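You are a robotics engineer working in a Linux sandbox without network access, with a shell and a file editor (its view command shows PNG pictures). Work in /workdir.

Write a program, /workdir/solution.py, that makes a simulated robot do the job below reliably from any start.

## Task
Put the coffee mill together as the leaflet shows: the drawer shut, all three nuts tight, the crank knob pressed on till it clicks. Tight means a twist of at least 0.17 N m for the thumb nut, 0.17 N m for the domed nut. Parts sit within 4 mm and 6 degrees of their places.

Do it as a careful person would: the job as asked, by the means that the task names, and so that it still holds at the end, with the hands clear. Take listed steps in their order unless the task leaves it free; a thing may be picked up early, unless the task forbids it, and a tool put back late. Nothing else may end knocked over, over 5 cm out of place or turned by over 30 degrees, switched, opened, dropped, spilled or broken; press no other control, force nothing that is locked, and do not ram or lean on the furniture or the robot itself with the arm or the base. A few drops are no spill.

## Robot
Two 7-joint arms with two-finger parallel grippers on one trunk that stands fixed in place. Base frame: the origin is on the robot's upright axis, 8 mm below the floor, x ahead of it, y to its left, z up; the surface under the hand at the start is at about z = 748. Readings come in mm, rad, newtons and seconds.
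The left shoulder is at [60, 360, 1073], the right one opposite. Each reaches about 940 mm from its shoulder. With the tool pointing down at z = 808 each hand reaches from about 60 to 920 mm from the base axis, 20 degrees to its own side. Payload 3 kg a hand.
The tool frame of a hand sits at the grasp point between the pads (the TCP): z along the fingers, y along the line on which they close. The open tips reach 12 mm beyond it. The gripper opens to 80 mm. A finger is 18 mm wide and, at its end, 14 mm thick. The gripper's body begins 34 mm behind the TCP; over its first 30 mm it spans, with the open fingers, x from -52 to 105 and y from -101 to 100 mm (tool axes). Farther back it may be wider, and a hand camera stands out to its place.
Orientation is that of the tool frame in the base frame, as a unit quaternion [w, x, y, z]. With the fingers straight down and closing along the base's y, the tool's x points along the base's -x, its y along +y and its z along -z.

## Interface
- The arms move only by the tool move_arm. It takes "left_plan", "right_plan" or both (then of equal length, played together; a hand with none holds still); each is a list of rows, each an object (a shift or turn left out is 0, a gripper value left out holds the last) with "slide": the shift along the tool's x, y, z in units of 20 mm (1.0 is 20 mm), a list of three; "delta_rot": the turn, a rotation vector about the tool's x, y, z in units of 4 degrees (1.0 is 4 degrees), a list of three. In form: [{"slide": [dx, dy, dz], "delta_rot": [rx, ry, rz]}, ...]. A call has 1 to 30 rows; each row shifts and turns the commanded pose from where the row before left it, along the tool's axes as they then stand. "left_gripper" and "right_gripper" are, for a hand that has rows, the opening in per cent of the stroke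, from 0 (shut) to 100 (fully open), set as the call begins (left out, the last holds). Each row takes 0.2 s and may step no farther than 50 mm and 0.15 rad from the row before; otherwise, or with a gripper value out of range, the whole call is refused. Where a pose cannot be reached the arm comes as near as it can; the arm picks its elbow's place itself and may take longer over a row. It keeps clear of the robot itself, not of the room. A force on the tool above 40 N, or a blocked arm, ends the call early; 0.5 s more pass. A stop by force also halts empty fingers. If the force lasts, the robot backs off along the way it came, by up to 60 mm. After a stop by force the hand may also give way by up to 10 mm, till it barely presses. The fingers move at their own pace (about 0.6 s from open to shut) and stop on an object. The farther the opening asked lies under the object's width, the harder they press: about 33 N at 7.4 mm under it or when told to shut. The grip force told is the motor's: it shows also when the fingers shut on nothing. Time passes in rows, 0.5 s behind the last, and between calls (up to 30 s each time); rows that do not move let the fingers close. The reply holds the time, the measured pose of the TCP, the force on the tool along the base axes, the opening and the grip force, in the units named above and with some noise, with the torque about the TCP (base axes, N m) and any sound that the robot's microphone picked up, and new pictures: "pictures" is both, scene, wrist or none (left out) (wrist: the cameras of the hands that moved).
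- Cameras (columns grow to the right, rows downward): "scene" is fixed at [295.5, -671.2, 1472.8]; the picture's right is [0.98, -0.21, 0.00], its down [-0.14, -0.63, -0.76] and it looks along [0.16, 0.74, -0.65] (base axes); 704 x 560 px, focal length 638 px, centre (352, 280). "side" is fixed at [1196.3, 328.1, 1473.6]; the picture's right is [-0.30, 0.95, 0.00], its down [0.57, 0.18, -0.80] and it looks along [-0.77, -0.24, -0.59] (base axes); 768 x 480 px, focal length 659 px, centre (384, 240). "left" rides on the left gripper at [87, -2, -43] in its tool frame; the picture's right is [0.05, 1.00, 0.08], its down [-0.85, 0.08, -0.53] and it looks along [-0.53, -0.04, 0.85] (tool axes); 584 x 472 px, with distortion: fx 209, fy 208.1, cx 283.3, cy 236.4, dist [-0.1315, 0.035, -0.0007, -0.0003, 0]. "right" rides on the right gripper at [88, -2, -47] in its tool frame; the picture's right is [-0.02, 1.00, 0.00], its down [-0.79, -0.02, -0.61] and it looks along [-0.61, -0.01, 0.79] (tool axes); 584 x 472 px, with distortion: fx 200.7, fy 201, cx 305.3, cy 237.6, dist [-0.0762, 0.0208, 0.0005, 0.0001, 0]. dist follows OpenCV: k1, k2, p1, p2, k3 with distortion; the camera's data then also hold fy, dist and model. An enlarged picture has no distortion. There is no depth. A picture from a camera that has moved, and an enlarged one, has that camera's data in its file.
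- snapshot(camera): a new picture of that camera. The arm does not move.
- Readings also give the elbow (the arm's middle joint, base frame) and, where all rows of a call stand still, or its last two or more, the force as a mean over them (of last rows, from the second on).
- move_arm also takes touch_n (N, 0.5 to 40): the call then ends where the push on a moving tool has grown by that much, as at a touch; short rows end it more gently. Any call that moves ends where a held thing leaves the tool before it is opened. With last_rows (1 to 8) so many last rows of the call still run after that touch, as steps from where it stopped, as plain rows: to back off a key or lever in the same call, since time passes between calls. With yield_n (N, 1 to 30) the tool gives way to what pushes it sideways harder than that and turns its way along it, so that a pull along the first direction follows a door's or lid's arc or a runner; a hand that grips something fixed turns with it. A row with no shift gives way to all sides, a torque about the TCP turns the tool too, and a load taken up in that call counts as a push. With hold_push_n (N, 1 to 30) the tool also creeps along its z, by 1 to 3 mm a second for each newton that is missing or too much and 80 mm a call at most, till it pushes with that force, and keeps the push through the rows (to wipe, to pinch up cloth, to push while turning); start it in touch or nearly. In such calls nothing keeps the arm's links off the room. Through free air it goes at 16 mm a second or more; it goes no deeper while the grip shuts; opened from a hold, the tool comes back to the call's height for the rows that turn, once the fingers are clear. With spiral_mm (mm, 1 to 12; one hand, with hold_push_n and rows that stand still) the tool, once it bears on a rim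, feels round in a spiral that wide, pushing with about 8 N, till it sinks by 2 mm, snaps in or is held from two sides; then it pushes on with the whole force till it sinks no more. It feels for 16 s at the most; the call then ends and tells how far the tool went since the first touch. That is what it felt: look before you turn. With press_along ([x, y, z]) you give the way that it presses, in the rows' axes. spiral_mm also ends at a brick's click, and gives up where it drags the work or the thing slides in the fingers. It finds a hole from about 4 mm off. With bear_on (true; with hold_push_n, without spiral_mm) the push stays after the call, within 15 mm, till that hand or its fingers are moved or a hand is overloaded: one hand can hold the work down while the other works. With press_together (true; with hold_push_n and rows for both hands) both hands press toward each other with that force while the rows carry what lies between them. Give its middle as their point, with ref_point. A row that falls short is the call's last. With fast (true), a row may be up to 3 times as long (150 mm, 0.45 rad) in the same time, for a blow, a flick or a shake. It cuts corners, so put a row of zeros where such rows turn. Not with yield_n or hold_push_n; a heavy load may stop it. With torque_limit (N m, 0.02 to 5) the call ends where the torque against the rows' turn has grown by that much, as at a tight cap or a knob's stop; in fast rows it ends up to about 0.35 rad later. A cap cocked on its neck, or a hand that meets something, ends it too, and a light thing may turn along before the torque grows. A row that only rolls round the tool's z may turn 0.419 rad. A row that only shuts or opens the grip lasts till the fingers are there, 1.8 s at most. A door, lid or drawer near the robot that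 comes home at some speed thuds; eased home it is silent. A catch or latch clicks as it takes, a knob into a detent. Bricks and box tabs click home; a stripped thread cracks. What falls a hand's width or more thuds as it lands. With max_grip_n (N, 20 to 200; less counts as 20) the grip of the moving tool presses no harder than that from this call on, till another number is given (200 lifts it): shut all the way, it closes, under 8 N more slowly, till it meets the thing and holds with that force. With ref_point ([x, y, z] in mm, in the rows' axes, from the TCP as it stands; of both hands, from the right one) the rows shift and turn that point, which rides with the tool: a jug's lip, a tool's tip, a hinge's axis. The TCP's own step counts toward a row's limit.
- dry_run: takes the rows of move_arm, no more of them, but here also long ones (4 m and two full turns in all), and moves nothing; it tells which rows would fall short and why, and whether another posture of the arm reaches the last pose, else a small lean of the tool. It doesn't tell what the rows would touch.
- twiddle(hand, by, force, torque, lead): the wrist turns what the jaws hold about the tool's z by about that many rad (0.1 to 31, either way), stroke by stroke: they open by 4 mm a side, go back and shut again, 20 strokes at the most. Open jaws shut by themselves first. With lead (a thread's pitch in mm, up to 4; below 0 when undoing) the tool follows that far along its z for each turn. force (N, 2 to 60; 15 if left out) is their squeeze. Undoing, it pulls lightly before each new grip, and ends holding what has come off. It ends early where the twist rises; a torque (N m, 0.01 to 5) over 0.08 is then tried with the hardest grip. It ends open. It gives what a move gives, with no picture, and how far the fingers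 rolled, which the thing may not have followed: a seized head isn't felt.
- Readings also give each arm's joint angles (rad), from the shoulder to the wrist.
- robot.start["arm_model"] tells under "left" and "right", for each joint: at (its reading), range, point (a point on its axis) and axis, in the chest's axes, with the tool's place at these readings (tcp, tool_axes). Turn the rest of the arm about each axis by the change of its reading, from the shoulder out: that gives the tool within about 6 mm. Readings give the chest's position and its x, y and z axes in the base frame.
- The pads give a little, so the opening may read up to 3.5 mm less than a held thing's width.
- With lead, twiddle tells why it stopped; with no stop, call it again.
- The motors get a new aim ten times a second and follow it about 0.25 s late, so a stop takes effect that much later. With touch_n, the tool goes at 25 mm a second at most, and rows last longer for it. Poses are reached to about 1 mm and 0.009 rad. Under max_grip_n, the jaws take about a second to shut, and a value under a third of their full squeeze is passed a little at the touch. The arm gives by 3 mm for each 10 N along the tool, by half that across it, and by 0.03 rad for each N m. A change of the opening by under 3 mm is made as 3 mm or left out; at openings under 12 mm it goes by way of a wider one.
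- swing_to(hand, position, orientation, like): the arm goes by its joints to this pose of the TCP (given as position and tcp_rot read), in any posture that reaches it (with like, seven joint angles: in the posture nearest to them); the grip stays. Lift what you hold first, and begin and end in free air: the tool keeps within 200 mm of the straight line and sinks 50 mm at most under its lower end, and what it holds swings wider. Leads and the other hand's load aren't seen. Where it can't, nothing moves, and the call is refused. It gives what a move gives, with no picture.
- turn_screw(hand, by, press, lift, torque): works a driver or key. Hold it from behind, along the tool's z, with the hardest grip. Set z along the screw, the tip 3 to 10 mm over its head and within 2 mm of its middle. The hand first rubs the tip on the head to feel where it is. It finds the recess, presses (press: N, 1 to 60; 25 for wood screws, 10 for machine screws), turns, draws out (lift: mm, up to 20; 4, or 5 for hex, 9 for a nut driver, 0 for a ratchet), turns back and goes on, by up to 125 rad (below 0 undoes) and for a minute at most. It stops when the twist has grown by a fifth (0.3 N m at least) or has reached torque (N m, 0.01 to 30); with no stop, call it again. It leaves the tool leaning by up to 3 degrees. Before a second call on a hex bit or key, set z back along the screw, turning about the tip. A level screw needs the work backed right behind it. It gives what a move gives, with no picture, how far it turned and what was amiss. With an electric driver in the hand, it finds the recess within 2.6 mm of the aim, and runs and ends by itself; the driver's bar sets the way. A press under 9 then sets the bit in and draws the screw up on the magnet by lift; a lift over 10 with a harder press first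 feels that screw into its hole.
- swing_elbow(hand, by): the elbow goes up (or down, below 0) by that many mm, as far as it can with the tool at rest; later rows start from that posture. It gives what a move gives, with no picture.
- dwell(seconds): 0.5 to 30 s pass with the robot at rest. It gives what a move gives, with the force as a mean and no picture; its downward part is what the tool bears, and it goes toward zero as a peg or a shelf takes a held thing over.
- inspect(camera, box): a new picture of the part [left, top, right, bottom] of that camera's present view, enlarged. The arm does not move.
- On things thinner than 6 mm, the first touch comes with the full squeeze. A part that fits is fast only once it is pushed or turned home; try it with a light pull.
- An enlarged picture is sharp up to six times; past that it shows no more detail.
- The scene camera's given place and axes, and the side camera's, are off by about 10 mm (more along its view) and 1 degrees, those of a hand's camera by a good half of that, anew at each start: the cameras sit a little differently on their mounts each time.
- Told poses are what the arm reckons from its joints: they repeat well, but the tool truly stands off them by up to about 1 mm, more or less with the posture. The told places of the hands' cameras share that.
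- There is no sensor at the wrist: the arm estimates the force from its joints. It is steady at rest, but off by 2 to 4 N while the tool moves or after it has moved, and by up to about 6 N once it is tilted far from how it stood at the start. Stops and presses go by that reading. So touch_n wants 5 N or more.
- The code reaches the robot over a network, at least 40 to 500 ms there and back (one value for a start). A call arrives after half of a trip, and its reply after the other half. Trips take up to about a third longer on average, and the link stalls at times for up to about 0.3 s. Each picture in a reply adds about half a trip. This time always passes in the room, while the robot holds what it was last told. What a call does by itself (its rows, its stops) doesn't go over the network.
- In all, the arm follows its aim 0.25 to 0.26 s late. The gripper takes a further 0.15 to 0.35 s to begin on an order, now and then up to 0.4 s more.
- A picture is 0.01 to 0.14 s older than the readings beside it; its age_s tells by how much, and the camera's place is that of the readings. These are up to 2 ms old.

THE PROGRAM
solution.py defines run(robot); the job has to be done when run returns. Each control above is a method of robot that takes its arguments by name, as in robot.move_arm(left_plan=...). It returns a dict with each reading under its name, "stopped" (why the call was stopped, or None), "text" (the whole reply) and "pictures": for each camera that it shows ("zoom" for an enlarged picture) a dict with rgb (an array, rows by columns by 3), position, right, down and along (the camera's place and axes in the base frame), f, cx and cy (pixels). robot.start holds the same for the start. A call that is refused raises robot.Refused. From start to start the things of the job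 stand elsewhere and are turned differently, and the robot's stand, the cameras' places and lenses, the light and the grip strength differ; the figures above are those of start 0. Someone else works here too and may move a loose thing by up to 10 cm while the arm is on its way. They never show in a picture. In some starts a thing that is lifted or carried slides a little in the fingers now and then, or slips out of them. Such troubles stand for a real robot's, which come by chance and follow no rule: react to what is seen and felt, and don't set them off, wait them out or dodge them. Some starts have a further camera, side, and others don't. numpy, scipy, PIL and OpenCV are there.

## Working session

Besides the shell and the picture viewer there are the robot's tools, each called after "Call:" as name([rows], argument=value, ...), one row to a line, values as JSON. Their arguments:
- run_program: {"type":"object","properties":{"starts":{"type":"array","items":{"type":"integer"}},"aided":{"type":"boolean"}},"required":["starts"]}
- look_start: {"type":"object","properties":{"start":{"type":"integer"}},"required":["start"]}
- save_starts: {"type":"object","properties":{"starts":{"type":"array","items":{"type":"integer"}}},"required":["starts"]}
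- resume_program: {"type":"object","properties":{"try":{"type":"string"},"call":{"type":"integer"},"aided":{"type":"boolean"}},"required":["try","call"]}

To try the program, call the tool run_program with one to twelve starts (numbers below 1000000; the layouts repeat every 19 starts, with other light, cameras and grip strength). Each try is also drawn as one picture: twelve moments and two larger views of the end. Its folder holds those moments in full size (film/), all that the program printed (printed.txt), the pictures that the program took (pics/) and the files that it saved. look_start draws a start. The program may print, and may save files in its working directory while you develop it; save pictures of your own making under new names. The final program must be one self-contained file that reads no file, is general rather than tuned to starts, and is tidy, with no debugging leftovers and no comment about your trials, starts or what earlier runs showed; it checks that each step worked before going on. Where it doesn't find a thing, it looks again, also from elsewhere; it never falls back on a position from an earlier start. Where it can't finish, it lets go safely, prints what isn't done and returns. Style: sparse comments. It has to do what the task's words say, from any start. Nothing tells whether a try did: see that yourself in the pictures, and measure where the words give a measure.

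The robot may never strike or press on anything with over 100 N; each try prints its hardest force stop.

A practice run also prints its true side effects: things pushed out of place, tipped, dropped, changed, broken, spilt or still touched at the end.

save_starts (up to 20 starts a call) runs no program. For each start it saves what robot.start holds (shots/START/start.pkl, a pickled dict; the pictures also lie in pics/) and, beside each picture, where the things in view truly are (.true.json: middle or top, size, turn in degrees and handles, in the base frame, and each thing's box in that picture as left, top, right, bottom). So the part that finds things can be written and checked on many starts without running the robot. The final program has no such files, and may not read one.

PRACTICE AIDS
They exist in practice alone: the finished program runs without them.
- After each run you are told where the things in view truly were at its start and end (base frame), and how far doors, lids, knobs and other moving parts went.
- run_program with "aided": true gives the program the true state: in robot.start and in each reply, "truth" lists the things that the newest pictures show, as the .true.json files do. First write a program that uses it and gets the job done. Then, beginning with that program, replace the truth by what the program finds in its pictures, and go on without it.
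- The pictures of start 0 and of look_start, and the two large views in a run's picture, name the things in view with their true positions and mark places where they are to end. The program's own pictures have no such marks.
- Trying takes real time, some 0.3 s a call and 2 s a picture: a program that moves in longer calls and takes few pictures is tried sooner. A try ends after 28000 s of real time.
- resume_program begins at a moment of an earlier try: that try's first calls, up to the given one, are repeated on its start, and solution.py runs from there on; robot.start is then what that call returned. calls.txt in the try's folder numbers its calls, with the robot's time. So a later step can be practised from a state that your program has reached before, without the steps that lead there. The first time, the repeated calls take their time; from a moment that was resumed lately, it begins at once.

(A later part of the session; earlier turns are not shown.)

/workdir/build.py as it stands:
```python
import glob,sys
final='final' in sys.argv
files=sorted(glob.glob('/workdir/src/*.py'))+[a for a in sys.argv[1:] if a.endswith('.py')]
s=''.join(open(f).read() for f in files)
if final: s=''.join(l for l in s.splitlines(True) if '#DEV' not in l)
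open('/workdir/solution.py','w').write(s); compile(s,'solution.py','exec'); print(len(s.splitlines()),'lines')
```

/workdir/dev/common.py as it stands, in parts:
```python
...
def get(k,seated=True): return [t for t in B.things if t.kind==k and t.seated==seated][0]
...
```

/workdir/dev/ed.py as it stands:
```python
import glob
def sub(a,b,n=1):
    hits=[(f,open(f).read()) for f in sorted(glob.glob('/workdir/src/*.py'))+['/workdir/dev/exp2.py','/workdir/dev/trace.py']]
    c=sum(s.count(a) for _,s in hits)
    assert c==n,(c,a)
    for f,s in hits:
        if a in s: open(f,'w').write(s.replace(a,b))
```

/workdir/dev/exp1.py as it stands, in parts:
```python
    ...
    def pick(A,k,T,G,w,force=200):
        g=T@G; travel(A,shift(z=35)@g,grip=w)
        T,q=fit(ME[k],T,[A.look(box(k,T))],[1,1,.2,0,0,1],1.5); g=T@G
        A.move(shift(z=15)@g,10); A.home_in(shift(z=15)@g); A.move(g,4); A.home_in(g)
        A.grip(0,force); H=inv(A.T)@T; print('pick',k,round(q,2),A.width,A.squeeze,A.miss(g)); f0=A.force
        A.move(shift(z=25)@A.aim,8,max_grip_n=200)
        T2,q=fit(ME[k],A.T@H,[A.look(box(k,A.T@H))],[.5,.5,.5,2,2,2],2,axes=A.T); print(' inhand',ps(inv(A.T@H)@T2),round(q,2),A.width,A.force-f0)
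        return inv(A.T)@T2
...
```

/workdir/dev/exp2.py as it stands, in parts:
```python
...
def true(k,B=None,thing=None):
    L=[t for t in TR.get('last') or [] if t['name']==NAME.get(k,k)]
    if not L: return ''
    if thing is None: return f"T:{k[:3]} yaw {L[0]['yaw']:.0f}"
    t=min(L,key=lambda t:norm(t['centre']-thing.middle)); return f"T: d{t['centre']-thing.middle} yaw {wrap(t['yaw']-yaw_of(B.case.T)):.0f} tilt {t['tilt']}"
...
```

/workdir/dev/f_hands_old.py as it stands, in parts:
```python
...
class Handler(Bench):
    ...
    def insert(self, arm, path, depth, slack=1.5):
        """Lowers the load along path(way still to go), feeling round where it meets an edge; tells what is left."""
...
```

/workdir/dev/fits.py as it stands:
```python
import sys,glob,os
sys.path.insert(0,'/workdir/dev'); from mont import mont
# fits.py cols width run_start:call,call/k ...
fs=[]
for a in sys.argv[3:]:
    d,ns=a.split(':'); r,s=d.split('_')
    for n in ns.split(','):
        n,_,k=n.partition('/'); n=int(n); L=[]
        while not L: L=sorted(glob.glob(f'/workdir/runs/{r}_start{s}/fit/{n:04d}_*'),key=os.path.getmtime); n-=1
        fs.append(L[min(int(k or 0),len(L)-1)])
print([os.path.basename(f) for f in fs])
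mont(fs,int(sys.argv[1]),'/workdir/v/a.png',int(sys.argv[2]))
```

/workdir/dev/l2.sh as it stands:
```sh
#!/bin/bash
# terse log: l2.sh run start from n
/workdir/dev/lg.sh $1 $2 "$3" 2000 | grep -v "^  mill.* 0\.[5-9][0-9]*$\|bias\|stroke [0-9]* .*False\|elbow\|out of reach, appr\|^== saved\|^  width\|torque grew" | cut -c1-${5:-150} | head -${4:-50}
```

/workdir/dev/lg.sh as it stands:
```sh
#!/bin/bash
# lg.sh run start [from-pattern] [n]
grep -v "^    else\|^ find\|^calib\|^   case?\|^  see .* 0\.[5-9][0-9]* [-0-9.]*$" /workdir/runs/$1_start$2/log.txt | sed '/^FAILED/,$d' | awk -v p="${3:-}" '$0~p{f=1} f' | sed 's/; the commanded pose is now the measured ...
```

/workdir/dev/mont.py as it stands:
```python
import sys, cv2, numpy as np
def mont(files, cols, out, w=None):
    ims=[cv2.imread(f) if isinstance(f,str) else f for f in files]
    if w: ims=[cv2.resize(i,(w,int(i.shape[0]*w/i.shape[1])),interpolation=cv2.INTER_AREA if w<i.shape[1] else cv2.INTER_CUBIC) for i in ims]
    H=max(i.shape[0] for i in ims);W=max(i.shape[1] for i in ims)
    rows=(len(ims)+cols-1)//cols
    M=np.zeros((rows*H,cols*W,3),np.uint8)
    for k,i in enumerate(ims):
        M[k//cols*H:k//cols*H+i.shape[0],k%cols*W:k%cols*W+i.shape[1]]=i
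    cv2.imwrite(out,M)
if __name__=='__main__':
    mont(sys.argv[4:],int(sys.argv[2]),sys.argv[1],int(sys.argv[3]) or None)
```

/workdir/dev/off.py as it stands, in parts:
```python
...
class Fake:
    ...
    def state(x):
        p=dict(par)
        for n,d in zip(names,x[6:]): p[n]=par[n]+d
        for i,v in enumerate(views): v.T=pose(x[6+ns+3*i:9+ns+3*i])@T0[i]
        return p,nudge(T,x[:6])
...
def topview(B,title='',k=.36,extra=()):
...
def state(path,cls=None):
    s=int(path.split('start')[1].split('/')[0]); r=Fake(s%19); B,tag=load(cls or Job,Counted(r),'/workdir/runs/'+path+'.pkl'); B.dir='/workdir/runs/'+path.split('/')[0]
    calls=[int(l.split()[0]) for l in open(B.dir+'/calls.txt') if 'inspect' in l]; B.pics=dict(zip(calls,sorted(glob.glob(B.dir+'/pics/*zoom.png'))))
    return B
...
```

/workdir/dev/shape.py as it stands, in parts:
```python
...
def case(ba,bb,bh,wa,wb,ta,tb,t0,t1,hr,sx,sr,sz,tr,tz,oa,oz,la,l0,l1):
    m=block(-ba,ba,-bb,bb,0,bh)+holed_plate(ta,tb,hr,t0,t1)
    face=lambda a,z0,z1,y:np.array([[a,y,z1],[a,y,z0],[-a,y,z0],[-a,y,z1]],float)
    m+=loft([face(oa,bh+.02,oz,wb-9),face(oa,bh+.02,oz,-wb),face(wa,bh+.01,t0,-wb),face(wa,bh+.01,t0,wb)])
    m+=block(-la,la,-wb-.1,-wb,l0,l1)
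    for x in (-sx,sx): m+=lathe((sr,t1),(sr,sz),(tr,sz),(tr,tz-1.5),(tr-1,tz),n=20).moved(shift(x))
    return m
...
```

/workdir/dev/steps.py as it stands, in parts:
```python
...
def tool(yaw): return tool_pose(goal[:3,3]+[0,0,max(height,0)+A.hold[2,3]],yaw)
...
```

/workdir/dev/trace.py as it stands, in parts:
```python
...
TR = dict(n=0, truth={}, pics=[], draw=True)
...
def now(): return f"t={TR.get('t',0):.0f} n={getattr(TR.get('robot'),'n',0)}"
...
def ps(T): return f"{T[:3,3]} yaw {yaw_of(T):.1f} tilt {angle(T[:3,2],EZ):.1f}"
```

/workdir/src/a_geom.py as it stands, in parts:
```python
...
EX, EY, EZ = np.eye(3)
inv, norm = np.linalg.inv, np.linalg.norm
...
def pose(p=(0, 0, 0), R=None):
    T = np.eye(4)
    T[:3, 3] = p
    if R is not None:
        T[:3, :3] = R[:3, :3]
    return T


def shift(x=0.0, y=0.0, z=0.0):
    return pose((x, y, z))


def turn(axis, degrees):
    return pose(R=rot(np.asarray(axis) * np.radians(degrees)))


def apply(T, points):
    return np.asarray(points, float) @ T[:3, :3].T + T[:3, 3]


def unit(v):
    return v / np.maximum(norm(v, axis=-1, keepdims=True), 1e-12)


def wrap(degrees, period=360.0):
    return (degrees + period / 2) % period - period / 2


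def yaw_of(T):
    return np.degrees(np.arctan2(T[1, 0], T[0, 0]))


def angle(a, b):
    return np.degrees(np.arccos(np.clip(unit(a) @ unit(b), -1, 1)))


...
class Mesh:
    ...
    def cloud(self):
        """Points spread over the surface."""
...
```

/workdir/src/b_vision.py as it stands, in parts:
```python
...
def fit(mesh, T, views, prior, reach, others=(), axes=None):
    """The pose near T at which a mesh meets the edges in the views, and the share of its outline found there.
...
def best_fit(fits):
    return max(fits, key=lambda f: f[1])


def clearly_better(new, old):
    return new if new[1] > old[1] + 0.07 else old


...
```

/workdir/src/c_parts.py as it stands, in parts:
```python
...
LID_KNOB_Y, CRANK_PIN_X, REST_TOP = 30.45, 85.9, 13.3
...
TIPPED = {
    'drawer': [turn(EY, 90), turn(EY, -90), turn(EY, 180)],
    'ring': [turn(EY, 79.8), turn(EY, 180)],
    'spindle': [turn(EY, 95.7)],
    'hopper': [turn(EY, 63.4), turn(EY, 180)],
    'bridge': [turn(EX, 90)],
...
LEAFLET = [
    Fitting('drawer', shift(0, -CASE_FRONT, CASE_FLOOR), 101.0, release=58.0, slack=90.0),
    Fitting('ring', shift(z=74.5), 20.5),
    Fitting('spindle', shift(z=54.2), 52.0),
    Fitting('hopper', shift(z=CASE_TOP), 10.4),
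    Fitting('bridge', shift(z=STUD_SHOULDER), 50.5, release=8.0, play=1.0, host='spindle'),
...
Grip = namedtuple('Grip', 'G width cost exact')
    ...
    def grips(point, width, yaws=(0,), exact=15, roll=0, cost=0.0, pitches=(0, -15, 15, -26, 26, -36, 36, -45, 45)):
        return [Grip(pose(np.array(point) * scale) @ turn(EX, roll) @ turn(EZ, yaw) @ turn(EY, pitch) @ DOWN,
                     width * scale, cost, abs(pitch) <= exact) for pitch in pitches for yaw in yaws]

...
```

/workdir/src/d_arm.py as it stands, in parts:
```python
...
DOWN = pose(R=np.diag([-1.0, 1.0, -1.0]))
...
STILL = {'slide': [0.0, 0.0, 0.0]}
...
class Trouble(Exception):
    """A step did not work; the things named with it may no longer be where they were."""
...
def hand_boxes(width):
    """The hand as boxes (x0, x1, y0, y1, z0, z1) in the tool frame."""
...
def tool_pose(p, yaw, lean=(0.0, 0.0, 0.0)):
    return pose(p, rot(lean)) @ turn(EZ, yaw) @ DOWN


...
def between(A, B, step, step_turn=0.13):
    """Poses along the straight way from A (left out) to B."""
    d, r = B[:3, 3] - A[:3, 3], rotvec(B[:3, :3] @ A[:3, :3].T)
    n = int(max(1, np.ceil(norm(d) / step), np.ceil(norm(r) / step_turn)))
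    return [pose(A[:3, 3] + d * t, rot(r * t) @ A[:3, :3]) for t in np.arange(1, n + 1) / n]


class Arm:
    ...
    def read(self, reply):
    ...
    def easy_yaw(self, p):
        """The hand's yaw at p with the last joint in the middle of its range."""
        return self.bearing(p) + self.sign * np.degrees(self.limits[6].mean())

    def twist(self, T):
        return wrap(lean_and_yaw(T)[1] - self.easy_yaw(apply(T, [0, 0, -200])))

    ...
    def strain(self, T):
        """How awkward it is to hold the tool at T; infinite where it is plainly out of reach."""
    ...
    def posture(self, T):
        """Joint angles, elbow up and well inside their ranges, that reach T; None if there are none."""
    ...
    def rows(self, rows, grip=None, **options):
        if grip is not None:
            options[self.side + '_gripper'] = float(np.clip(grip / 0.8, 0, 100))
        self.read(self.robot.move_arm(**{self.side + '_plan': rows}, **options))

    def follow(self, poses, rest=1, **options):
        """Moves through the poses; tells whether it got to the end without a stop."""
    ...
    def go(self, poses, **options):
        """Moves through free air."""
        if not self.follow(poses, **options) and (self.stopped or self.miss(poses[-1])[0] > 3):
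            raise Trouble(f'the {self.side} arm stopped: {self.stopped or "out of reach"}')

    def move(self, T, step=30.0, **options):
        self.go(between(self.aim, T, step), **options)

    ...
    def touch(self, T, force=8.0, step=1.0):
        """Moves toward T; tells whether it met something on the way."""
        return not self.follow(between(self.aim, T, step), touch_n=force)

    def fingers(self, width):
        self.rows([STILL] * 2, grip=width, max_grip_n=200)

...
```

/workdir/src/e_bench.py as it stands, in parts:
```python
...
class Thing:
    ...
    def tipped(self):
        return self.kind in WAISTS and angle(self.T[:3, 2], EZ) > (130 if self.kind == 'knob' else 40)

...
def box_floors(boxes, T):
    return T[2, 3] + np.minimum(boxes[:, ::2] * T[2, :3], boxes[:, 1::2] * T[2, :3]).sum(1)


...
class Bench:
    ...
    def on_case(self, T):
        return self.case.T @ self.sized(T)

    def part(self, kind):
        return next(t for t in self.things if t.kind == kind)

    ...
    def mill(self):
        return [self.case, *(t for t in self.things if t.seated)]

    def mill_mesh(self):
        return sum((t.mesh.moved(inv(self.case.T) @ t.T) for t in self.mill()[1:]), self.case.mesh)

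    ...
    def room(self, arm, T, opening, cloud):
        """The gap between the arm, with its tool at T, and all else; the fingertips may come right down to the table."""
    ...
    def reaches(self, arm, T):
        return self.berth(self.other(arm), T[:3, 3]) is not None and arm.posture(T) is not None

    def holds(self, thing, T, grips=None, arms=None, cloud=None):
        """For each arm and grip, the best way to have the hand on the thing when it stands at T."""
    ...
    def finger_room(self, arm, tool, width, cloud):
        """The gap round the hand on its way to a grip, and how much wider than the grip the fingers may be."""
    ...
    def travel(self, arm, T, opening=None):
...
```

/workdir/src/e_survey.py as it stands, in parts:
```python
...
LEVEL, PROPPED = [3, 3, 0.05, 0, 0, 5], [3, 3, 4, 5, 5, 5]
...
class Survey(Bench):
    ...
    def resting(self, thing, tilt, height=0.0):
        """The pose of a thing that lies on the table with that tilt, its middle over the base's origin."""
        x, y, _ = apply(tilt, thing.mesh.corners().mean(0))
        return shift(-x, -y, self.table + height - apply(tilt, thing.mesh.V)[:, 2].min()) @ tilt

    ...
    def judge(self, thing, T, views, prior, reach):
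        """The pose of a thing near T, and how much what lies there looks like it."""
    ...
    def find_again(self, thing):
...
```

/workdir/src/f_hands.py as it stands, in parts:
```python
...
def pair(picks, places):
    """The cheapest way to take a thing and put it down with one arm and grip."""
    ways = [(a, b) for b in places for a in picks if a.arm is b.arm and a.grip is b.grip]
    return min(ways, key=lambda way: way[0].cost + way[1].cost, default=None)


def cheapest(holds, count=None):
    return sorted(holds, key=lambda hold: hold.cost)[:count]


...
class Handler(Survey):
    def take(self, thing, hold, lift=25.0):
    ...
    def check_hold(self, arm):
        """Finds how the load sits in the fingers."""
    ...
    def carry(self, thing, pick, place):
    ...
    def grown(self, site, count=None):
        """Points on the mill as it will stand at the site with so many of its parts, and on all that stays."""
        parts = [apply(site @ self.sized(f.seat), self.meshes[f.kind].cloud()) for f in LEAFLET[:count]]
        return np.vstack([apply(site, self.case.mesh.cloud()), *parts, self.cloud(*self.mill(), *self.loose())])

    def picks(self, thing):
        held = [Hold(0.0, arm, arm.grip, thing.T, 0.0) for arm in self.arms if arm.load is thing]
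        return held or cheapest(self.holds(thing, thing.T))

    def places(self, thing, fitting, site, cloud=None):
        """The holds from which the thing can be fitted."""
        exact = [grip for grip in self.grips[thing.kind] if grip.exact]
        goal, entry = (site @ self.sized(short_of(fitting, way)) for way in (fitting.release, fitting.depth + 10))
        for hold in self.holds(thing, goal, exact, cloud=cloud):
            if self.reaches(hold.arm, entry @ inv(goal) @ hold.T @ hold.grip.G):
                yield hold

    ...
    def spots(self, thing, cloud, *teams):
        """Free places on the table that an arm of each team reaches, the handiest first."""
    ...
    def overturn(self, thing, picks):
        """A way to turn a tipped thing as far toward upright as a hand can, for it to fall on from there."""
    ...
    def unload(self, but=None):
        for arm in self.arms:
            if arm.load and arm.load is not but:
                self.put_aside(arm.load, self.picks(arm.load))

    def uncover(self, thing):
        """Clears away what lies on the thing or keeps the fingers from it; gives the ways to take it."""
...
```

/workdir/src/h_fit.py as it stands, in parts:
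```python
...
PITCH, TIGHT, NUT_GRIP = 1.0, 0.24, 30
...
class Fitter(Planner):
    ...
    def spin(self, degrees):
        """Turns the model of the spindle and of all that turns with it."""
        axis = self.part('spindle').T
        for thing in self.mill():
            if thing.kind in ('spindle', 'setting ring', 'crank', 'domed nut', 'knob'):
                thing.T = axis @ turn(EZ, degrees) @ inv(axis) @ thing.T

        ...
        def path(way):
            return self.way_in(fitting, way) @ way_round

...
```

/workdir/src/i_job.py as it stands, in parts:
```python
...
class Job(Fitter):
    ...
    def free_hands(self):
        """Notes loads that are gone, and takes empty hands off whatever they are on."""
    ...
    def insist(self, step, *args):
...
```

```bash
cd /workdir && dev/l2.sh 030 10 "take drawer" 24 120; for s in 1 8 18; do grep "drawer in\|pushed\|over drawer" runs/030_start$s/log.txt | cut -c1-130; done; cat > /tmp/t.py <<'E'
exec(open('/workdir/dev/off.py').read())
import os
fs=sorted(glob.glob('/workdir/runs/030_start18/state_*'),key=lambda f:int(f.split('_')[-1][:-4]))
for f in (fs[1],fs[-1]):
    B=state('030_start18/'+os.path.basename(f)[:-4]); c=B.part('crank')
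    H=list(B.holds(c,c.T,cloud=B.grown(B.case.T,11))); print(f[-12:],ps(B.case.T),[(h.arm.side,round(h.cost,1),h.grip.G[:3,3].round().tolist(),round(angle(-h.grip.G[:3,2],EZ))) for h in cheapest(H,4)],len(H), len(B.picks(c)))
cv2.imwrite('/workdir/v/b.png',topview(B,k=.5))
E
python3 /tmp/t.py; python3 dev/fits.py 3 480 030_8:256; python3 -c "
import sys; sys.path.insert(0,'dev'); from mont import mont; import glob
mont(glob.glob('runs/030_start8/fit/0256*')[:1]+['v/b.png'],2,'v/a.png',600)"
```

```text
take drawer right 3.5 lean 15 open 14 t=107 n=69
  see drawer [390.61 181.78 739.31] yaw -75.8 tilt 0.0 0.48 0.0
  see drawer [390.55 181.67 739.32] yaw -75.7 tilt 0.0 0.41 0.0
  inhand [ 0.59 -0.4  0.32] yaw -0.4 tilt 0.1 0.54 3.2 vs grip [ 0.08 -0.48 -1.05] yaw 0.3 tilt 0.2
  inhand [ 0.23 -0.27  0.16] yaw 0.1 tilt 0.3 0.55 3.2 vs grip [ 0.41 -0.82 -1.23] yaw 0.3 tilt 0.1
  drawer in -1.1 [0.4 0.4 1.1]
  inhand [-0.05 -0.25  0.45] yaw -0.3 tilt 0.7 0.52 3.2 vs grip [ 1.12 -0.78 -2.17] yaw 0.6 tilt 0.6
  drawer in -1.2 [ 1.3 -2.6  0. ]
  inhand [ 0.33  0.56 -0.32] yaw -0.1 tilt 0.8 0.52 3.2 vs grip [ 1.22 -1.02 -2.24] yaw 0.6 tilt 1.5
  drawer in -1.1 [-3.  -1.3  1.8]
  inhand [0.38 1.04 0.06] yaw 0.1 tilt 1.5 0.5 3.2 vs grip [ 1.08 -1.31 -2.79] yaw 0.5 tilt 3.0
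the drawer did not go in; trying again
!! TROUBLE t=175 n=116 mount>put_on
  inhand [-0.13 -0.15 -0.54] yaw -0.1 tilt 0.4 0.5 3.2 vs grip [ 1.16 -1.05 -2.3 ] yaw 0.6 tilt 2.7
  inhand [-0.14  0.32  0.37] yaw -0.0 tilt 0.2 0.48 3.2 vs grip [ 0.92 -0.96 -2.64] yaw 0.7 tilt 2.8
  drawer in -0.2 [ 1.  -0.2  0. ]
  inhand [-0.05  1.27 -1.2 ] yaw 0.6 tilt 1.7 0.55 3.2 vs grip [ 0.61 -0.76 -1.84] yaw 0.0 tilt 4.5
  drawer in 11.3 [ 0.4 -2.5 -0.1]
  over drawer [  0.26 -114.66  13.73] yaw 0.2 tilt 0.7 [0.39, 0.31] 
 mounted drawer [59.09  2.42  0.7 ] t=214 n=147
  pushed [-2.21 -0.96 -1.45] yaw -0.5 tilt 0.3 [-5.5 -1.  1.7]
  over drawer [ -0.34 -56.07  10.82] yaw 0.1 tilt 0.2 [0.7, 0.47, 0.03] 
take ring left 3.9 lean 15 open 14 t=237 n=158
  inhand [-0.18  0.44  0.53] yaw 0.2 tilt 0.5 0.69 50.9 vs grip [ 0.16  0.07 -0.41] yaw -0.3 tilt 0.9
  drawer in -1.4 [-3.4 -2.  -0.1]
  drawer in -2.2 [-1.4 -3.3 -0.3]
  drawer in 11.3 [-2.  -1.6 -0.4]
  over drawer [  -1.32 -111.5     7.96] yaw -0.2 tilt 4.1 [0.63, 0.35] T: d[-1.27  0.31  0.13] yaw -0 tilt 4
  pushed [-1.78 -1.49 -0.57] yaw 0.1 tilt 0.4 [-4.7  0.4 -0.6]
  over drawer [ -0.68 -55.63  10.88] yaw 0.1 tilt 0.3 [0.71, 0.46, 0.01] T: d[-0.13 -0.03  0.89] yaw 0 tilt 0
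  drawer in -1.8 [ 1.  -0.9  1.2]
  drawer in -1.6 [ 0.6 -0.4  0.6]
  drawer in 11.0 [ 0.4 -0.9 -0.1]
  over drawer [  -1.11 -113.55    8.51] yaw -0.2 tilt 4.1 [0.6, 0.36] T: d[-0.8  -0.91  0.7 ] yaw -1 tilt 4
  pushed [-1.89  0.56 -1.5 ] yaw -0.1 tilt 0.3 [-2.  -5.6 -1.7]
  over drawer [ -0.71 -57.96  11.65] yaw -0.0 tilt 0.4 [0.71, 0.43, 0.03] T: d[-0.86 -1.66 -0.15] yaw 0 tilt 0
  drawer in 0.4 [-0.8 -1.7 -0.9]
  drawer in -0.3 [-1.1 -0.7  0.6]
  drawer in 10.9 [-2.2 -0.3  0.1]
  over drawer [  -2.13 -111.82    8.22] yaw -0.8 tilt 4.2 [0.61, 0.36] T: d[-0.93 -0.2  -0.09] yaw -2 tilt 4
  pushed [-1.62 -0.5  -0.64] yaw -0.0 tilt 0.2 [-6.3  0.9  0.7]
  over drawer [ -0.51 -56.17  10.21] yaw -0.1 tilt 0.3 [0.68, 0.46, 0.01] T: d[-1.04 -1.73  1.36] yaw -1 tilt 0
state_86.pkl [558.67 -43.09 743.45] yaw -99.1 tilt 0.0 [('right', np.float64(4.4), [34.0, 0.0, 14.0], 15), ('right', np.float64(5.0), [84.0, 0.0, 21.0], 0), ('right', np.float64(5.2), [84.0, 0.0, 21.0], 0), ('right', np.float64(5.3), [84.0, 0.0, 21.0], 0)] 25 28
tate_537.pkl [567.4  -45.52 742.15] yaw -96.2 tilt 0.0 [('right', np.float64(4.4), [34.0, 0.0, 14.0], 15), ('right', np.float64(6.2), [84.0, 0.0, 21.0], 15), ('right', np.float64(6.3), [84.0, 0.0, 21.0], 15), ('right', np.float64(6.4), [84.0, 0.0, 21.0], 15)] 17 17
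['0256_88.jpg']
```

View /workdir/v/a.png

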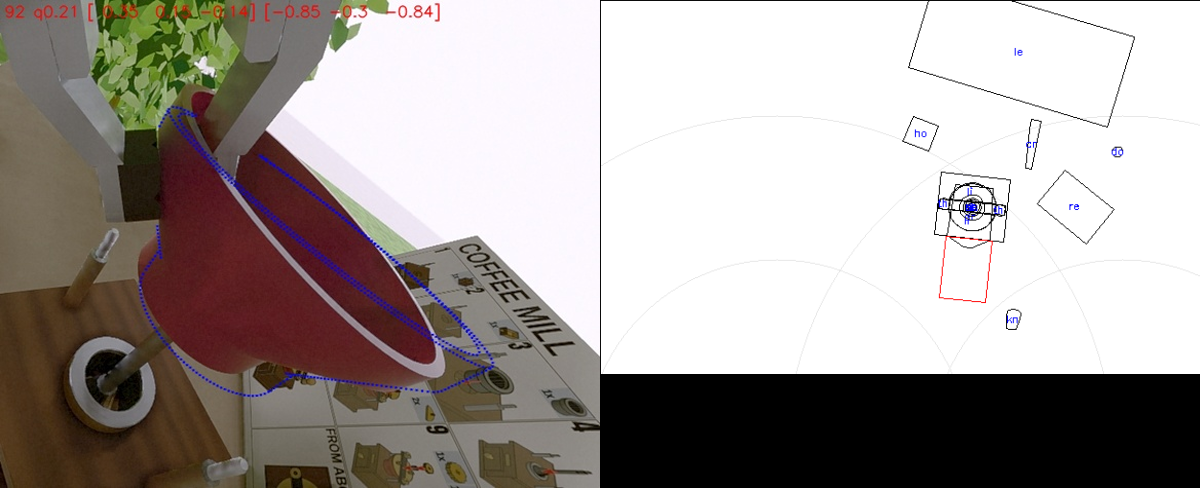

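```bash
cd /workdir && grep -h "drawer in" runs/029_start1/log.txt runs/029_start10/log.txt; cat > /tmp/t.py <<'E'
exec(open('/workdir/dev/off.py').read())
import os
B=state('030_start18/state_537'); c=B.part('crank'); f=LEAFLET[11]
print([(h.arm.side,round(h.cost,1)) for h in B.places(c,f,B.case.T)])
for g in B.grips['crank']:
    if g.exact:
        for a in B.arms:
            T=B.on_case(f.seat)@g.G; print(a.side,round(a.twist(T)),a.strain(T),B.finger_room(a,T,g.width,B.cloud(c)),B.reaches(a,T), [round(B.room(a,T,g.width+7,t.cloud()),1) for t in B.mill()])
print([(t.kind,(inv(B.case.T)@t.T)[2,3].round(1)) for t in B.mill()],B.scale)
E
python3 /tmp/t.py; ls runs/030_start18/fit | sed -n '1,400p' | cut -c1-4 | uniq | head -22 | tr '\n' ' '; ls runs/030_start1/fit | cut -c1-4 | uniq | head -22 | tr '\n' ' '
```

```text
  drawer in 10.5 [-2.6 -0.8 -0.6]
  drawer in 11.0 [2.1 0.8 0.4]
[]
left -13 0.0034697064347221245 (0.0, 7.0) True [30.0, 30.0, 30.0, np.float64(23.4), np.float64(12.7), np.float64(12.6), 30.0, np.float64(9.2), np.float64(0.7), np.float64(10.8), 30.0, 30.0]
right -173 inf (0.0, 7.0) False [30.0, 30.0, 30.0, np.float64(23.4), np.float64(12.7), np.float64(12.6), 30.0, np.float64(9.2), np.float64(0.7), np.float64(10.8), 30.0, 30.0]
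left 167 inf (0.0, 7.0) False [30.0, 30.0, 30.0, np.float64(23.4), np.float64(12.7), np.float64(12.6), 30.0, np.float64(9.2), np.float64(0.7), np.float64(10.8), 30.0, 30.0]
right 7 6.374215737443155e-05 (0.0, 7.0) True [30.0, 30.0, 30.0, np.float64(23.4), np.float64(12.7), np.float64(12.6), 30.0, np.float64(9.2), np.float64(0.7), np.float64(10.8), 30.0, 30.0]
[('case', np.float64(0.0)), ('drawer', np.float64(10.2)), ('hopper', np.float64(93.6)), ('bridge', np.float64(141.7)), ('lid', np.float64(135.8)), ('lid', np.float64(135.6)), ('ring', np.float64(73.7)), ('spindle', np.float64(53.7)), ('setting ring', np.float64(163.4)), ('sleeve', np.float64(149.3)), ('thumb nut', np.float64(149.3)), ('thumb nut', np.float64(149.5))] 0.9836536895083886
0070 0072 0081 0092 0094 0102 0103 0106 0107 0113 0116 0120 0123 0129 0136 0138 0147 0150 0152 0162 0163 0166 0071 0073 0082 0089 0091 0099 0100 0103 0104 0110 0113 0118 0121 0125 0132 0136 0145 0148 0150 0158 0159 0162 
```

```bash
cd /workdir && python3 dev/fits.py 3 520 030_18:107,113,129 030_1:104,110,125
```

```text
['0107_19.jpg', '0113_20.jpg', '0129_30.jpg', '0104_16.jpg', '0110_17.jpg', '0125_37.jpg']
```

View /workdir/v/a.png

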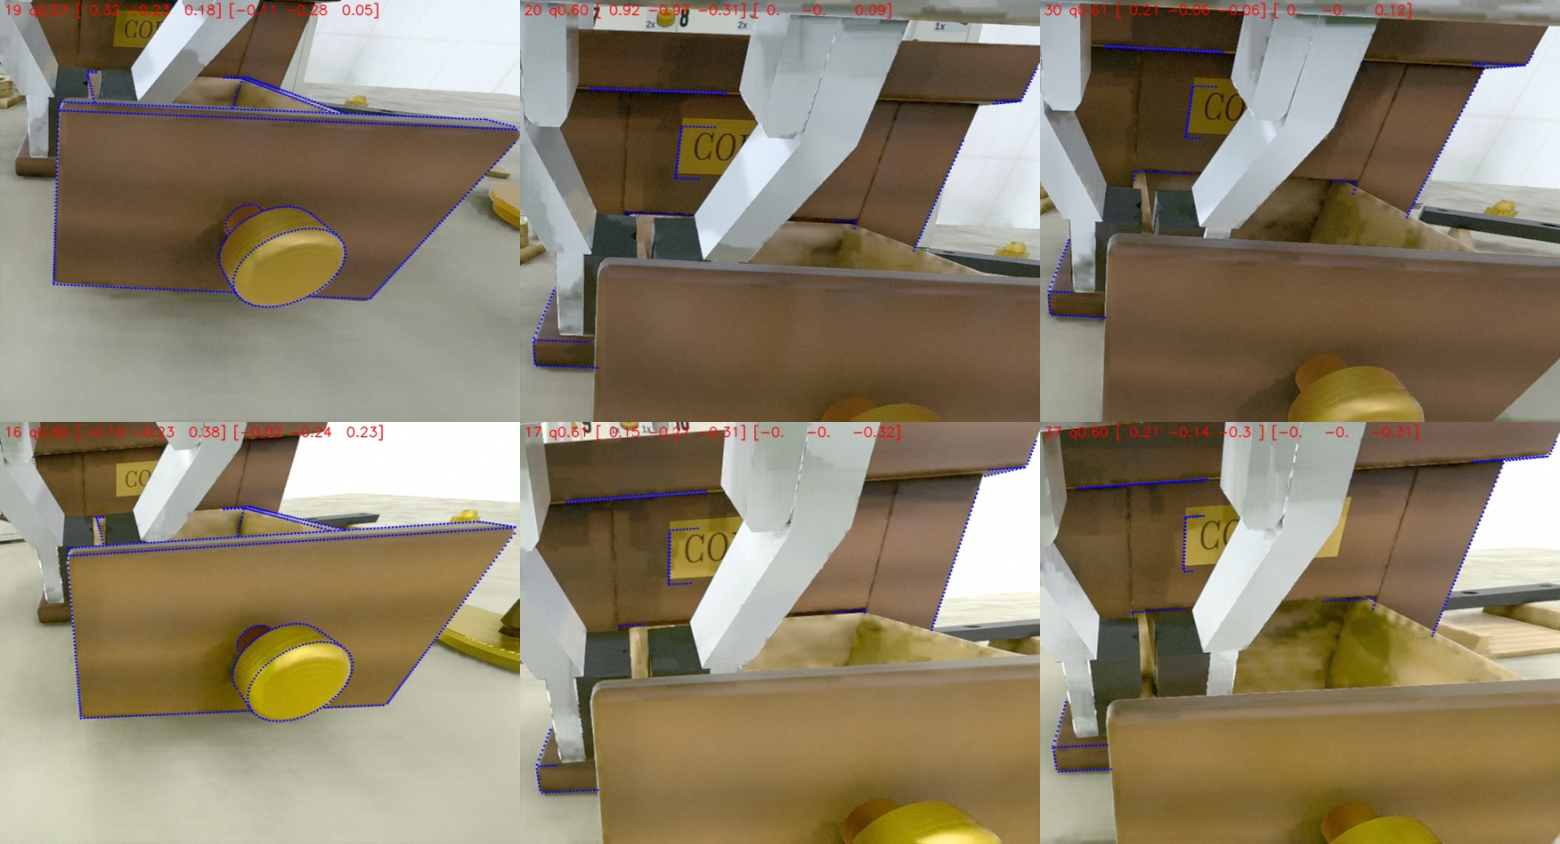

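```bash
cd /workdir && cat > /tmp/e.py <<'E'
import sys; sys.path.insert(0,'/workdir/dev')
from ed import sub
sub('''        for aside, z in ((0.0, -0.5), (1.2, -1.2), (-1.2, -1.2)):
''','''        for aside in np.array([0.2, 1.3, -0.9]) * np.sign(arm.grip.G[0, 3]):
''')
sub('''            arm.move(tool(depth + 3.5, z), 1.5)
            arm.touch(tool(depth - 11, z), 8, 1.5)
''','''            arm.move(tool(depth + 3.5, -1.8), 1.5)
            arm.touch(tool(depth - 11, -1.3), 8, 1.5)
''')
sub("        host.T = best_fit(fits)[0]\n","        host.T = clearly_better(best_fit(fits), fits[0])[0]\n")
sub('''        if fitting.host == 'crank':
            T[:2, 3]''','''        if fitting.kind == 'lid':
            T = T @ shift(y=np.interp(way, [0, 5.5, 12], [0, -1, 3]))  # past the bridge, then inside the hopper's rim
        elif fitting.host == 'crank':
            T[:2, 3]''')
sub('''            for peck in range(24 if edge > depth - 4 or fitting.kind == 'bridge' else 9):
''','''            for peck in range({'lid': 3, 'bridge': 24}.get(fitting.kind, 24 if edge > depth - 4 else 10)):
''')
sub("fitting.play * (0, 1, -1)[peck % 3]","fitting.play * (0, 1, -1, 2, -2)[peck % 5]")
sub("arm.go([lifted, *(tool(edge + way) for way in (1.5, 1.5, 0, -1.5, -3))], rest=0)",
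    "arm.go([lifted, *between(lifted, tool(edge + 1.5), 8), *(tool(edge + way) for way in (1.5, 0, -1.5, -3))], rest=0)")
sub("        if left > fitting.depth * self.scale - 2.2:\n","        if left > (4.0 if fitting.kind == 'lid' else fitting.depth * self.scale - 2.2):\n")
sub("            arm.move(path(left + 17) @ inv(arm.hold), 4)\n","            arm.go([path(left + way) @ inv(arm.hold) for way in range(3, 22, 3)])\n")
sub("14.0, play=1.5)","14.0)",2)
sub("shift(CRANK_PIN_X, 0, 178.6), 18.3, slack=12.0","shift(CRANK_PIN_X, 0, 180.1), 16.8, slack=10.0")
sub('''        thing.seated = True
        return thing
''','''        if fitting.slack < 3 and fitting.kind not in ('spindle', 'crank'):
            self.level(thing)
        thing.seated = True
        return thing

    def level(self, thing):
        seat = self.on_case(next(f.seat for f in LEAFLET if f.kind == thing.kind))
        thing.T = shift(*thing.T[:2, 3], seat[2, 3]) @ turn(EZ, yaw_of(thing.T))
''')
sub('''                self.spin(yaw + 13 - yaw_of(self.part('crank').T))
''','''                self.spin(yaw + 13 - yaw_of(self.part('crank').T))
                self.level(self.part('crank'))
''')
sub("            error = wrap(yaw_of(self.case.T) - yaw_of(self.part('crank').T))\n            if abs(error) < 1.5:",
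    "            error = wrap(yaw_of(self.case.T) + BACKLASH / 5 - yaw_of(self.part('crank').T))\n            if abs(error) < within:")
sub("        for _ in range(5):\n            p, yaw = apply(nut.T","        for within in (1.0, 1.0, 1.2, 1.5, 1.8, 3.0):\n            p, yaw = apply(nut.T")
sub("PITCH, TIGHT, NUT_GRIP = 1.0, 0.24, 30","PITCH, TIGHT, NUT_GRIP, BACKLASH = 1.0, 0.24, 30, 5.0")
sub('''        clicked = False
        for force in (14, 22, 29, 36):
            arm.touch(shift(z=-20) @ home, force)
            clicked = clicked or 'click' in arm.text
''','''        for force in (14, 22, 31):
            arm.touch(shift(z=-20) @ home, force)
            clicked = 'snap' in arm.text or 'click' in arm.text
''')
sub("(2.0 if clicked else 0.8)","(2.5 if clicked else 1.0)")
# the case stays on the table
sub('''        mesh, prior = self.mill_mesh(), [reach, reach, 0.5, 0, 0, reach / 2]
        T, quality = best_fit(fit(mesh, self.case.T @ move, views, prior, reach) for move in moves)
''','''        mesh, prior = self.mill_mesh(), [reach, reach, 0.5, 0, 0, reach / 2]
        start = pose((*self.case.T[:2, 3], self.table), self.case.T)
        T, quality = best_fit(fit(mesh, start @ move, views, prior, reach) for move in moves)
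''')
sub("best_fit(fit(mesh, self.case.T @ move, views, prior, reach) for move in moves), (T, quality))","best_fit(fit(mesh, start @ move, views, prior, reach) for move in moves), (T, quality))")
sub('''        return T, quality - min(0.4 * off_colour, 0.2) - 0.5 * max(overlap - 0.4, 0) - max(unseen - 0.55, 0)
''','''        sunk = self.table - points[:, 2].min()
        doubts = [min(0.4 * off_colour, 0.2), 0.5 * (overlap - 0.4), unseen - 0.55, 0.1 * (sunk - 1.2)]
        return T, quality - np.maximum(doubts, 0).sum()
''')
sub('''        T, quality = self.judge(thing, thing.T, views, LEVEL, 5)
        if quality < 0.6:
            reverse = pose(thing.middle) @ turn(EZ, 180) @ pose(-thing.middle) @ thing.T
            starts = (reverse, LEVEL), (thing.T, PROPPED), (shift(z=4) @ thing.T, PROPPED)
''','''        T, quality = self.judge(thing, thing.T, views, LEVEL, 5)
        reverse, inverse = (pose(thing.middle) @ turn(axis, 180) @ pose(-thing.middle) @ thing.T for axis in (EZ, EX))
        if thing.kind == 'thumb nut':
            T, quality = clearly_better(self.judge(thing, inverse, views, LEVEL, 5), (T, quality))
        if quality < 0.6:
            starts = (reverse, LEVEL), (thing.T, PROPPED), (shift(z=4) @ thing.T, PROPPED)
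''')
E
python3 /tmp/e.py
cat dev/steps.py | head -20; ls runs/030_start1/*.pkl | head -30 | tr '\n' ' '
```

```text
RES='025_start0/state_651'
exec(open('/workdir/dev/common.py').read())
side,opening,goal=B.extra; A=[a for a in B.arms if a.side==side][0]; goal=shift(z=1.3)@goal
def peek():
    snap(A,apply(goal,block(-60,60,-60,60,-20,20).V),'peek'); truth('crank arm'); truth('domed'); truth('case')
c=A.easy_yaw(goal[:3,3]); sweep=(c+135,c-135)
height=(A.T@A.hold-goal)[2,3]-1
def tool(yaw): return tool_pose(goal[:3,3]+[0,0,max(height,0)+A.hold[2,3]],yaw)
def roll(a,b): return [tool(y) for y in np.linspace(a,b,int(abs(b-a)/23.5)+2)]
def yaw(): return c+wrap(lean_and_yaw(A.aim)[1]-c)
print(yaw(),sweep,height,A.q)
for k in range(10):
    start=yaw()
    A.follow([A.aim,*roll(start,sweep[1])],grip=0,max_grip_n=33,torque_limit=.3)
    height-=PITCH*(start-yaw())/360
    print('   stroke',round(start-yaw()),round(height,1),A.width,A.force,A.torque); peek()
    A.go([A.aim,*roll(yaw(),sweep[0])],rest=0,grip=opening)
    B.extra=(side,opening,goal,height); save(B,12)
    if k==2 and [t for t in TR['last'] if 'domed' in t['name']][0]['centre'][2]>=947: break
runs/030_start1/state_132.pkl runs/030_start1/state_145.pkl runs/030_start1/state_173.pkl runs/030_start1/state_200.pkl runs/030_start1/state_227.pkl runs/030_start1/state_269.pkl runs/030_start1/state_297.pkl runs/030_start1/state_335.pkl runs/030_start1/state_363.pkl runs/030_start1/state_399.pkl runs/030_start1/state_428.pkl runs/030_start1/state_476.pkl runs/030_start1/state_506.pkl runs/030_start1/state_536.pkl runs/030_start1/state_602.pkl runs/030_start1/state_629.pkl runs/030_start1/state_69.pkl runs/030_start1/state_727.pkl runs/030_start1/state_756.pkl runs/030_start1/state_87.pkl 
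```

```bash
cd /workdir && cat > /tmp/e.py <<'E'
import sys; sys.path.insert(0,'/workdir/dev')
from ed import sub
sub("    'lid': [turn(EX, 132), turn(EX, -134.5)],","    'lid': [turn(EX, 132), turn(EX, -134.5), turn(EX, 180)],")
sub('''# where a part that lies on a wrong side can be pinched: how far up its axis, and how wide it is there
WAISTS = {'ring': (26.6, 53.0), 'hopper': (7.0, 60.6), 'thumb nut': (7.5, 23.0), 'sleeve': (6.3, 16.6),
          'setting ring': (3.7, 37.3), 'domed nut': (7.7, 21.4), 'knob': (9.0, 20.5)}
''','''# where a part that lies on a wrong side can be pinched: x, z and its width there
WAISTS = {'ring': (0, 26.6, 53.0), 'hopper': (0, 7.0, 60.6), 'thumb nut': (0, 7.5, 23.0), 'sleeve': (0, 6.3, 16.6),
          'setting ring': (0, 3.7, 37.3), 'crank': (70, 3.6, 13.1), 'domed nut': (0, 7.7, 21.4), 'knob': (0, 9.0, 20.5)}
''')
sub('''    z, width = np.array(WAISTS[kind]) * scale
    return [Grip(shift(z=z) @ turn(EY, pitch) @ DOWN @ shift(x, 0, -7.5), width, 0.0, False)
            for pitch in range(-165, 166, 5) for x in (-3.5, 3.5)]
''','''    if kind not in WAISTS:
        return []
    x, z, width = np.array(WAISTS[kind]) * scale
    return [Grip(shift(x, 0, z) @ turn(EY, pitch) @ turn(EZ, yaw) @ DOWN @ shift(aside, 0, -7.5), width, 0.0, False)
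            for pitch in range(20, 166, 5) for yaw in (0, 180) for aside in (-3.5, 3.5)]
''')
sub("        return self.kind in WAISTS and angle(","        return self.kind != 'spindle' and angle(")
sub("self.resting(thing, turn(EY, tilt))","self.resting(thing, turn(EY, -tilt))")
sub('''    def detour(self, thing, picks, places):
''','''    def topple(self, thing):
        """Pushes over, with shut fingers, a thing that stands on an edge."""
        points, cloud = thing.cloud(), self.cloud(thing)
        height = points[:, 2].max() - self.table
        top = points[points[:, 2] > self.table + 0.85 * height]
        way = unit((0.1 * thing.T[:3, 1] - thing.T[:3, 2]) * [1, 1, 0])
        first = (top.mean(0) + way * ((top - top.mean(0)) @ way).min()) * [1, 1, 0] + (self.table + 0.8 * height + 7) * EZ
        path = [first + way * ahead + up * EZ for ahead, up in ((-20, 30), (-20, 0), (-10, 0), (0.5 * height - 10, 0.2 * height),
                                                                (min(1.5 * height, 55) - 10, 0.2 * height))]
        yaws = np.degrees(np.arctan2(way[1], way[0])) + np.arange(4) * 90
        options = [(arm, [tool_pose(p, yaw) for p in path]) for arm in self.arms for yaw in yaws]
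        for arm, tools in sorted(options, key=lambda option: option[0].strain(option[1][1])):
            if all(arm.strain(T) < np.inf and self.room(arm, T, 0, cloud) > 3 and self.reaches(arm, T) for T in tools):
                print('topple', thing.kind, arm.side, ps(thing.T), now())  #DEV
                self.travel(arm, tools[0], 0)
                arm.follow([T for A, B in zip(tools, tools[1:]) for T in between(A, B, 4)], touch_n=10)
                arm.move(shift(z=40) @ arm.aim, 8)
                return self.find_again(thing)
        raise Trouble(f'found no way to turn the {thing.kind} over')

    def detour(self, thing, picks, places):
''')
sub('''                return way[1]
            self.carry(thing, *self.detour(thing, picks, places))
''','''                return way[1]
            if thing.tipped() and not picks:
                self.topple(thing)
            else:
                self.carry(thing, *self.detour(thing, picks, places))
''')
sub("        if tag=='survey': B.insist","        if tag=='survey' and C.get('EXEC'): tag=(14,None)\n        if tag=='survey': B.insist")
E
python3 /tmp/e.py; cat > dev/steps.py <<'E'
seed=int(os.getcwd().split('start')[-1]); rng=np.random.default_rng(seed+C.get('SEED',0))
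TR['most']=999
def throw(t,want):
    picks=B.uncover(t); pick=picks[0]
    if want>50:
        leaning=[h for h in picks if angle(-(h.T@h.grip.G)[:3,2],EZ)>35]
        if leaning: pick=leaning[0]
    B.take(t,pick); a=pick.arm; cloud=B.cloud(t); best=None
    for spot in B.spots(t,cloud,[a])[:2]:
        for k in range(400):
            d=rng.normal(size=2); T=tool_pose((*spot,B.table+110+(60 if t.kind=='spindle' else 0)),a.easy_yaw(spot)+rng.uniform(-90,90),np.r_[unit(d)*np.radians(rng.uniform(20,48)),0])
            e=abs(angle((T@a.hold)[:3,2],EZ)-want)+(30*abs((T@a.hold)[2,0]) if t.kind in ('bridge','crank','lid') else 0)
            if (not best or e<best[0]) and a.strain(T)<9 and B.room(a,T,60,cloud)>15 and B.reaches(a,T): best=e,T
    B.travel(a,best[1]); t.T=a.T@a.hold; a.fingers(min(a.width+30,80)); a.rows([STILL]*8)
    raise Trouble('thrown')
for kind,want in C['KINDS'][seed]:
    t=B.part(kind); f=next(f for f in LEAFLET if f.kind==kind); print('#### ',kind,now())
    try:
        for k in range(3):
            try: throw(t,want)
            except Trouble as e:
                print(e); B.lost+=e.things; B.insist(B.recover)
                if str(e)=='thrown': break
        print('## lies',kind,ps(t.T),true(kind,B,t))
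        B.insist(B.fetch,t,f); a=[a for a in B.arms if a.load][0]; B.check_hold(a); print('## got',kind,true(kind,B,t),now())
        B.insist(B.unload)
    except Exception as e:
        print('## GAVE UP',kind,now(),traceback.format_exc()[-400:]); B.lost=[]
        try: B.free_hands(); B.lost=[]; B.unload()
        except Exception as e: print('## stuck',e); break
E
cp dev/steps.py dev/steps_drop.py; cat > dev/config.py <<'E'
EXEC=1
KINDS={0:[('thumb nut',90),('sleeve',80),('lid',90),('ring',90),('spindle',30),('bridge',60),('domed nut',90)],
1:[('domed nut',90),('hopper',80),('crank',60),('knob',90),('thumb nut',90),('lid',90),('spindle',40)],
10:[('ring',70),('thumb nut',70),('crank',90),('drawer',60),('sleeve',90),('hopper',90),('setting ring',90)],
18:[('spindle',20),('knob',20),('domed nut',60),('lid',70),('bridge',50),('sleeve',60),('thumb nut',90)]}
E
python3 build.py dev/trace.py dev/exp2.py; cat > /tmp/t.py <<'E'
exec(open('/workdir/dev/off.py').read())
import time
B=state('030_start1/state_87')
for kind in TIPPED:
    t=B.part(kind); f=next(f for f in LEAFLET if f.kind==kind); T0=t.T; out=[]
    for k,tilt in enumerate(TIPPED[kind]):
        r=[]; t0=time.time()
        for yaw in (0,90,180,270):
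            t.T=shift(470,-150)@turn(EZ,yaw)@B.resting(t,tilt); picks=B.picks(t); places=list(B.places(t,f,B.case.T))
            try:
                if pair(picks,places): r.append('direct')
                elif not picks: r.append('none')
                else: a,b=B.detour(t,picks,places); r.append(round(angle(b.T[:3,2],EZ)))
            except Trouble as e: r.append('fail')
        out.append((round(angle(tilt[:3,2],EZ)),r,round(time.time()-t0)))
    t.T=T0; print(kind,out)
E
python3 /tmp/t.py
```

```text
2281 lines
drawer [(90, ['none', 'none', 'none', 'none'], 0), (90, ['none', 'none', 'none', 'none'], 0), (180, ['none', 'none', 'none', 'none'], 0)]
ring [(80, [0, 0, 0, 5], 32), (180, ['none', 'none', 'none', 'none'], 14)]
spindle [(96, ['fail', 'fail', 'fail', 'fail'], 5)]
hopper [(63, [0, 0, 0, 0], 34), (180, [85, 85, 85, 85], 12)]
bridge [(90, ['none', 'none', 'none', 'none'], 0)]
thumb nut [(90, [15, 25, 20, 25], 63), (180, ['none', 'none', 'none', 'none'], 14)]
lid [(132, ['none', 'none', 'none', 'none'], 2), (134, ['none', 'none', 'none', 'none'], 2), (180, ['none', 'none', 'none', 'none'], 2)]
sleeve [(90, [20, 25, 20, 25], 40)]
setting ring [(90, [15, 15, 20, 25], 17)]
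crank [(90, ['none', 'none', 'none', 'none'], 0), (90, ['none', 'none', 'none', 'none'], 0), (170, [75, 85, 70, 70], 2)]
domed nut [(90, [20, 20, 20, 25], 58), (139, [65, 70, 65, 70], 26)]
knob [(79, ['direct', 'direct', 'direct', 'direct'], 1), (180, [95, 95, 95, 95], 20)]Traceback (most recent call last):
  File "/tmp/t.py", line 5, in <module>
    t=B.part(kind); f=next(f for f in LEAFLET if f.kind==kind); T0=t.T; out=[]
                      ~~~~^^^^^^^^^^^^^^^^^^^^^^^^^^^^^^^^^^^^
StopIteration
```

```bash
cd /workdir && cat > /tmp/e.py <<'E'
import sys; sys.path.insert(0,'/workdir/dev')
from ed import sub
sub("'ring': (0, 26.6, 53.0)","'ring': (0, 25.0, 53.0)")
sub("'thumb nut': (0, 7.5, 23.0)","'thumb nut': (0, 6.0, 23.0)")
E
python3 /tmp/e.py; cat > /tmp/t2.py <<'E'
exec(open('/workdir/dev/off.py').read())
import time,cProfile
B=state('030_start1/state_173')
t=B.part('spindle'); t.seated=False; f=LEAFLET[2]
print([(h.arm.side,round(h.cost,1),round(angle(-h.grip.G[:3,2],EZ))) for h in B.places(t,f,B.case.T)])
g=[g for g in B.grips['spindle'] if abs(angle(-g.G[:3,2],EZ)-51)<1][0]
for yaw in range(0,360,45):
    t.T=shift(560,-120)@turn(EZ,yaw)@B.resting(t,TIPPED['spindle'][0]); a=B.arms[1]; T=t.T@g.G
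    print(yaw,[(h.arm.side[0],round(angle(-h.grip.G[:3,2],EZ))) for h in B.picks(t)],round(angle(-T[:3,2],EZ)),round(T[2,3]-B.table,1),a.strain(T),B.finger_room(a,T,9,np.zeros((0,3))),a.posture(T) is not None, (box_floors(hand_boxes(16),T)-B.table).round(1)[[0,1,13]])
for kind in ('thumb nut','ring'):
    t=B.part(kind); t.seated=False; t.T=shift(470,-150)@B.resting(t,turn(EY,180)); t0=time.time(); P=B.picks(t); t1=time.time(); a,b=B.overturn(t,P); print(kind,len(P),angle(b.T[:3,2],EZ),t1-t0,time.time()-t1)
E
python3 /tmp/t2.py
```

```text
[('left', np.float64(1.0), 0), ('right', np.float64(1.4), 0), ('left', np.float64(2.9), 15), ('right', np.float64(2.9), 15), ('left', np.float64(2.9), 15), ('right', np.float64(3.5), 15), ('left', np.float64(4.3), 26), ('right', np.float64(4.3), 26), ('left', np.float64(4.3), 26), ('right', np.float64(4.8), 26), ('left', np.float64(9.0), 51), ('right', np.float64(8.6), 51)]
0 [('r', 96), ('l', 96), ('l', 96), ('r', 96), ('r', 76), ('l', 76), ('l', 76), ('r', 76)] 45 13.1 6.263926525329899 (0.0, 7.0) True [0.7 0.2 1.4]
45 [('r', 96), ('l', 96), ('r', 76), ('l', 76), ('l', 96), ('l', 76)] 45 13.1 6.239291204446406 (0.0, 7.0) True [0.7 0.2 1.4]
90 [('r', 96), ('l', 96), ('r', 76), ('l', 76)] 45 13.1 5.601161991972601 (0.0, 7.0) True [0.7 0.2 1.4]
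135 [('l', 96), ('r', 96), ('r', 96), ('r', 76), ('l', 76), ('l', 96), ('l', 76)] 45 13.1 5.63588467795428 (0.0, 7.0) True [0.7 0.2 1.4]
180 [('r', 96), ('l', 96), ('l', 96), ('r', 96), ('r', 76), ('l', 76), ('l', 76), ('r', 76)] 45 13.1 6.558188848905262 (0.0, 7.0) True [0.7 0.2 1.4]
225 [('r', 96), ('l', 96), ('r', 76), ('l', 76), ('l', 96)] 45 13.1 inf (0.0, 7.0) False [0.7 0.2 1.4]
270 [('r', 96), ('l', 96), ('l', 76)] 45 13.1 inf (0.0, 7.0) True [0.7 0.2 1.4]
315 [('l', 96), ('r', 96), ('r', 96), ('r', 76), ('l', 76), ('l', 96), ('r', 76), ('l', 76)] 45 13.1 6.641309241684901 (0.0, 7.0) True [0.7 0.2 1.4]
thumb nut 20 110.0 3.528928279876709 6.331400156021118
ring 20 105.00000000000001 3.3706464767456055 4.375331878662109
```

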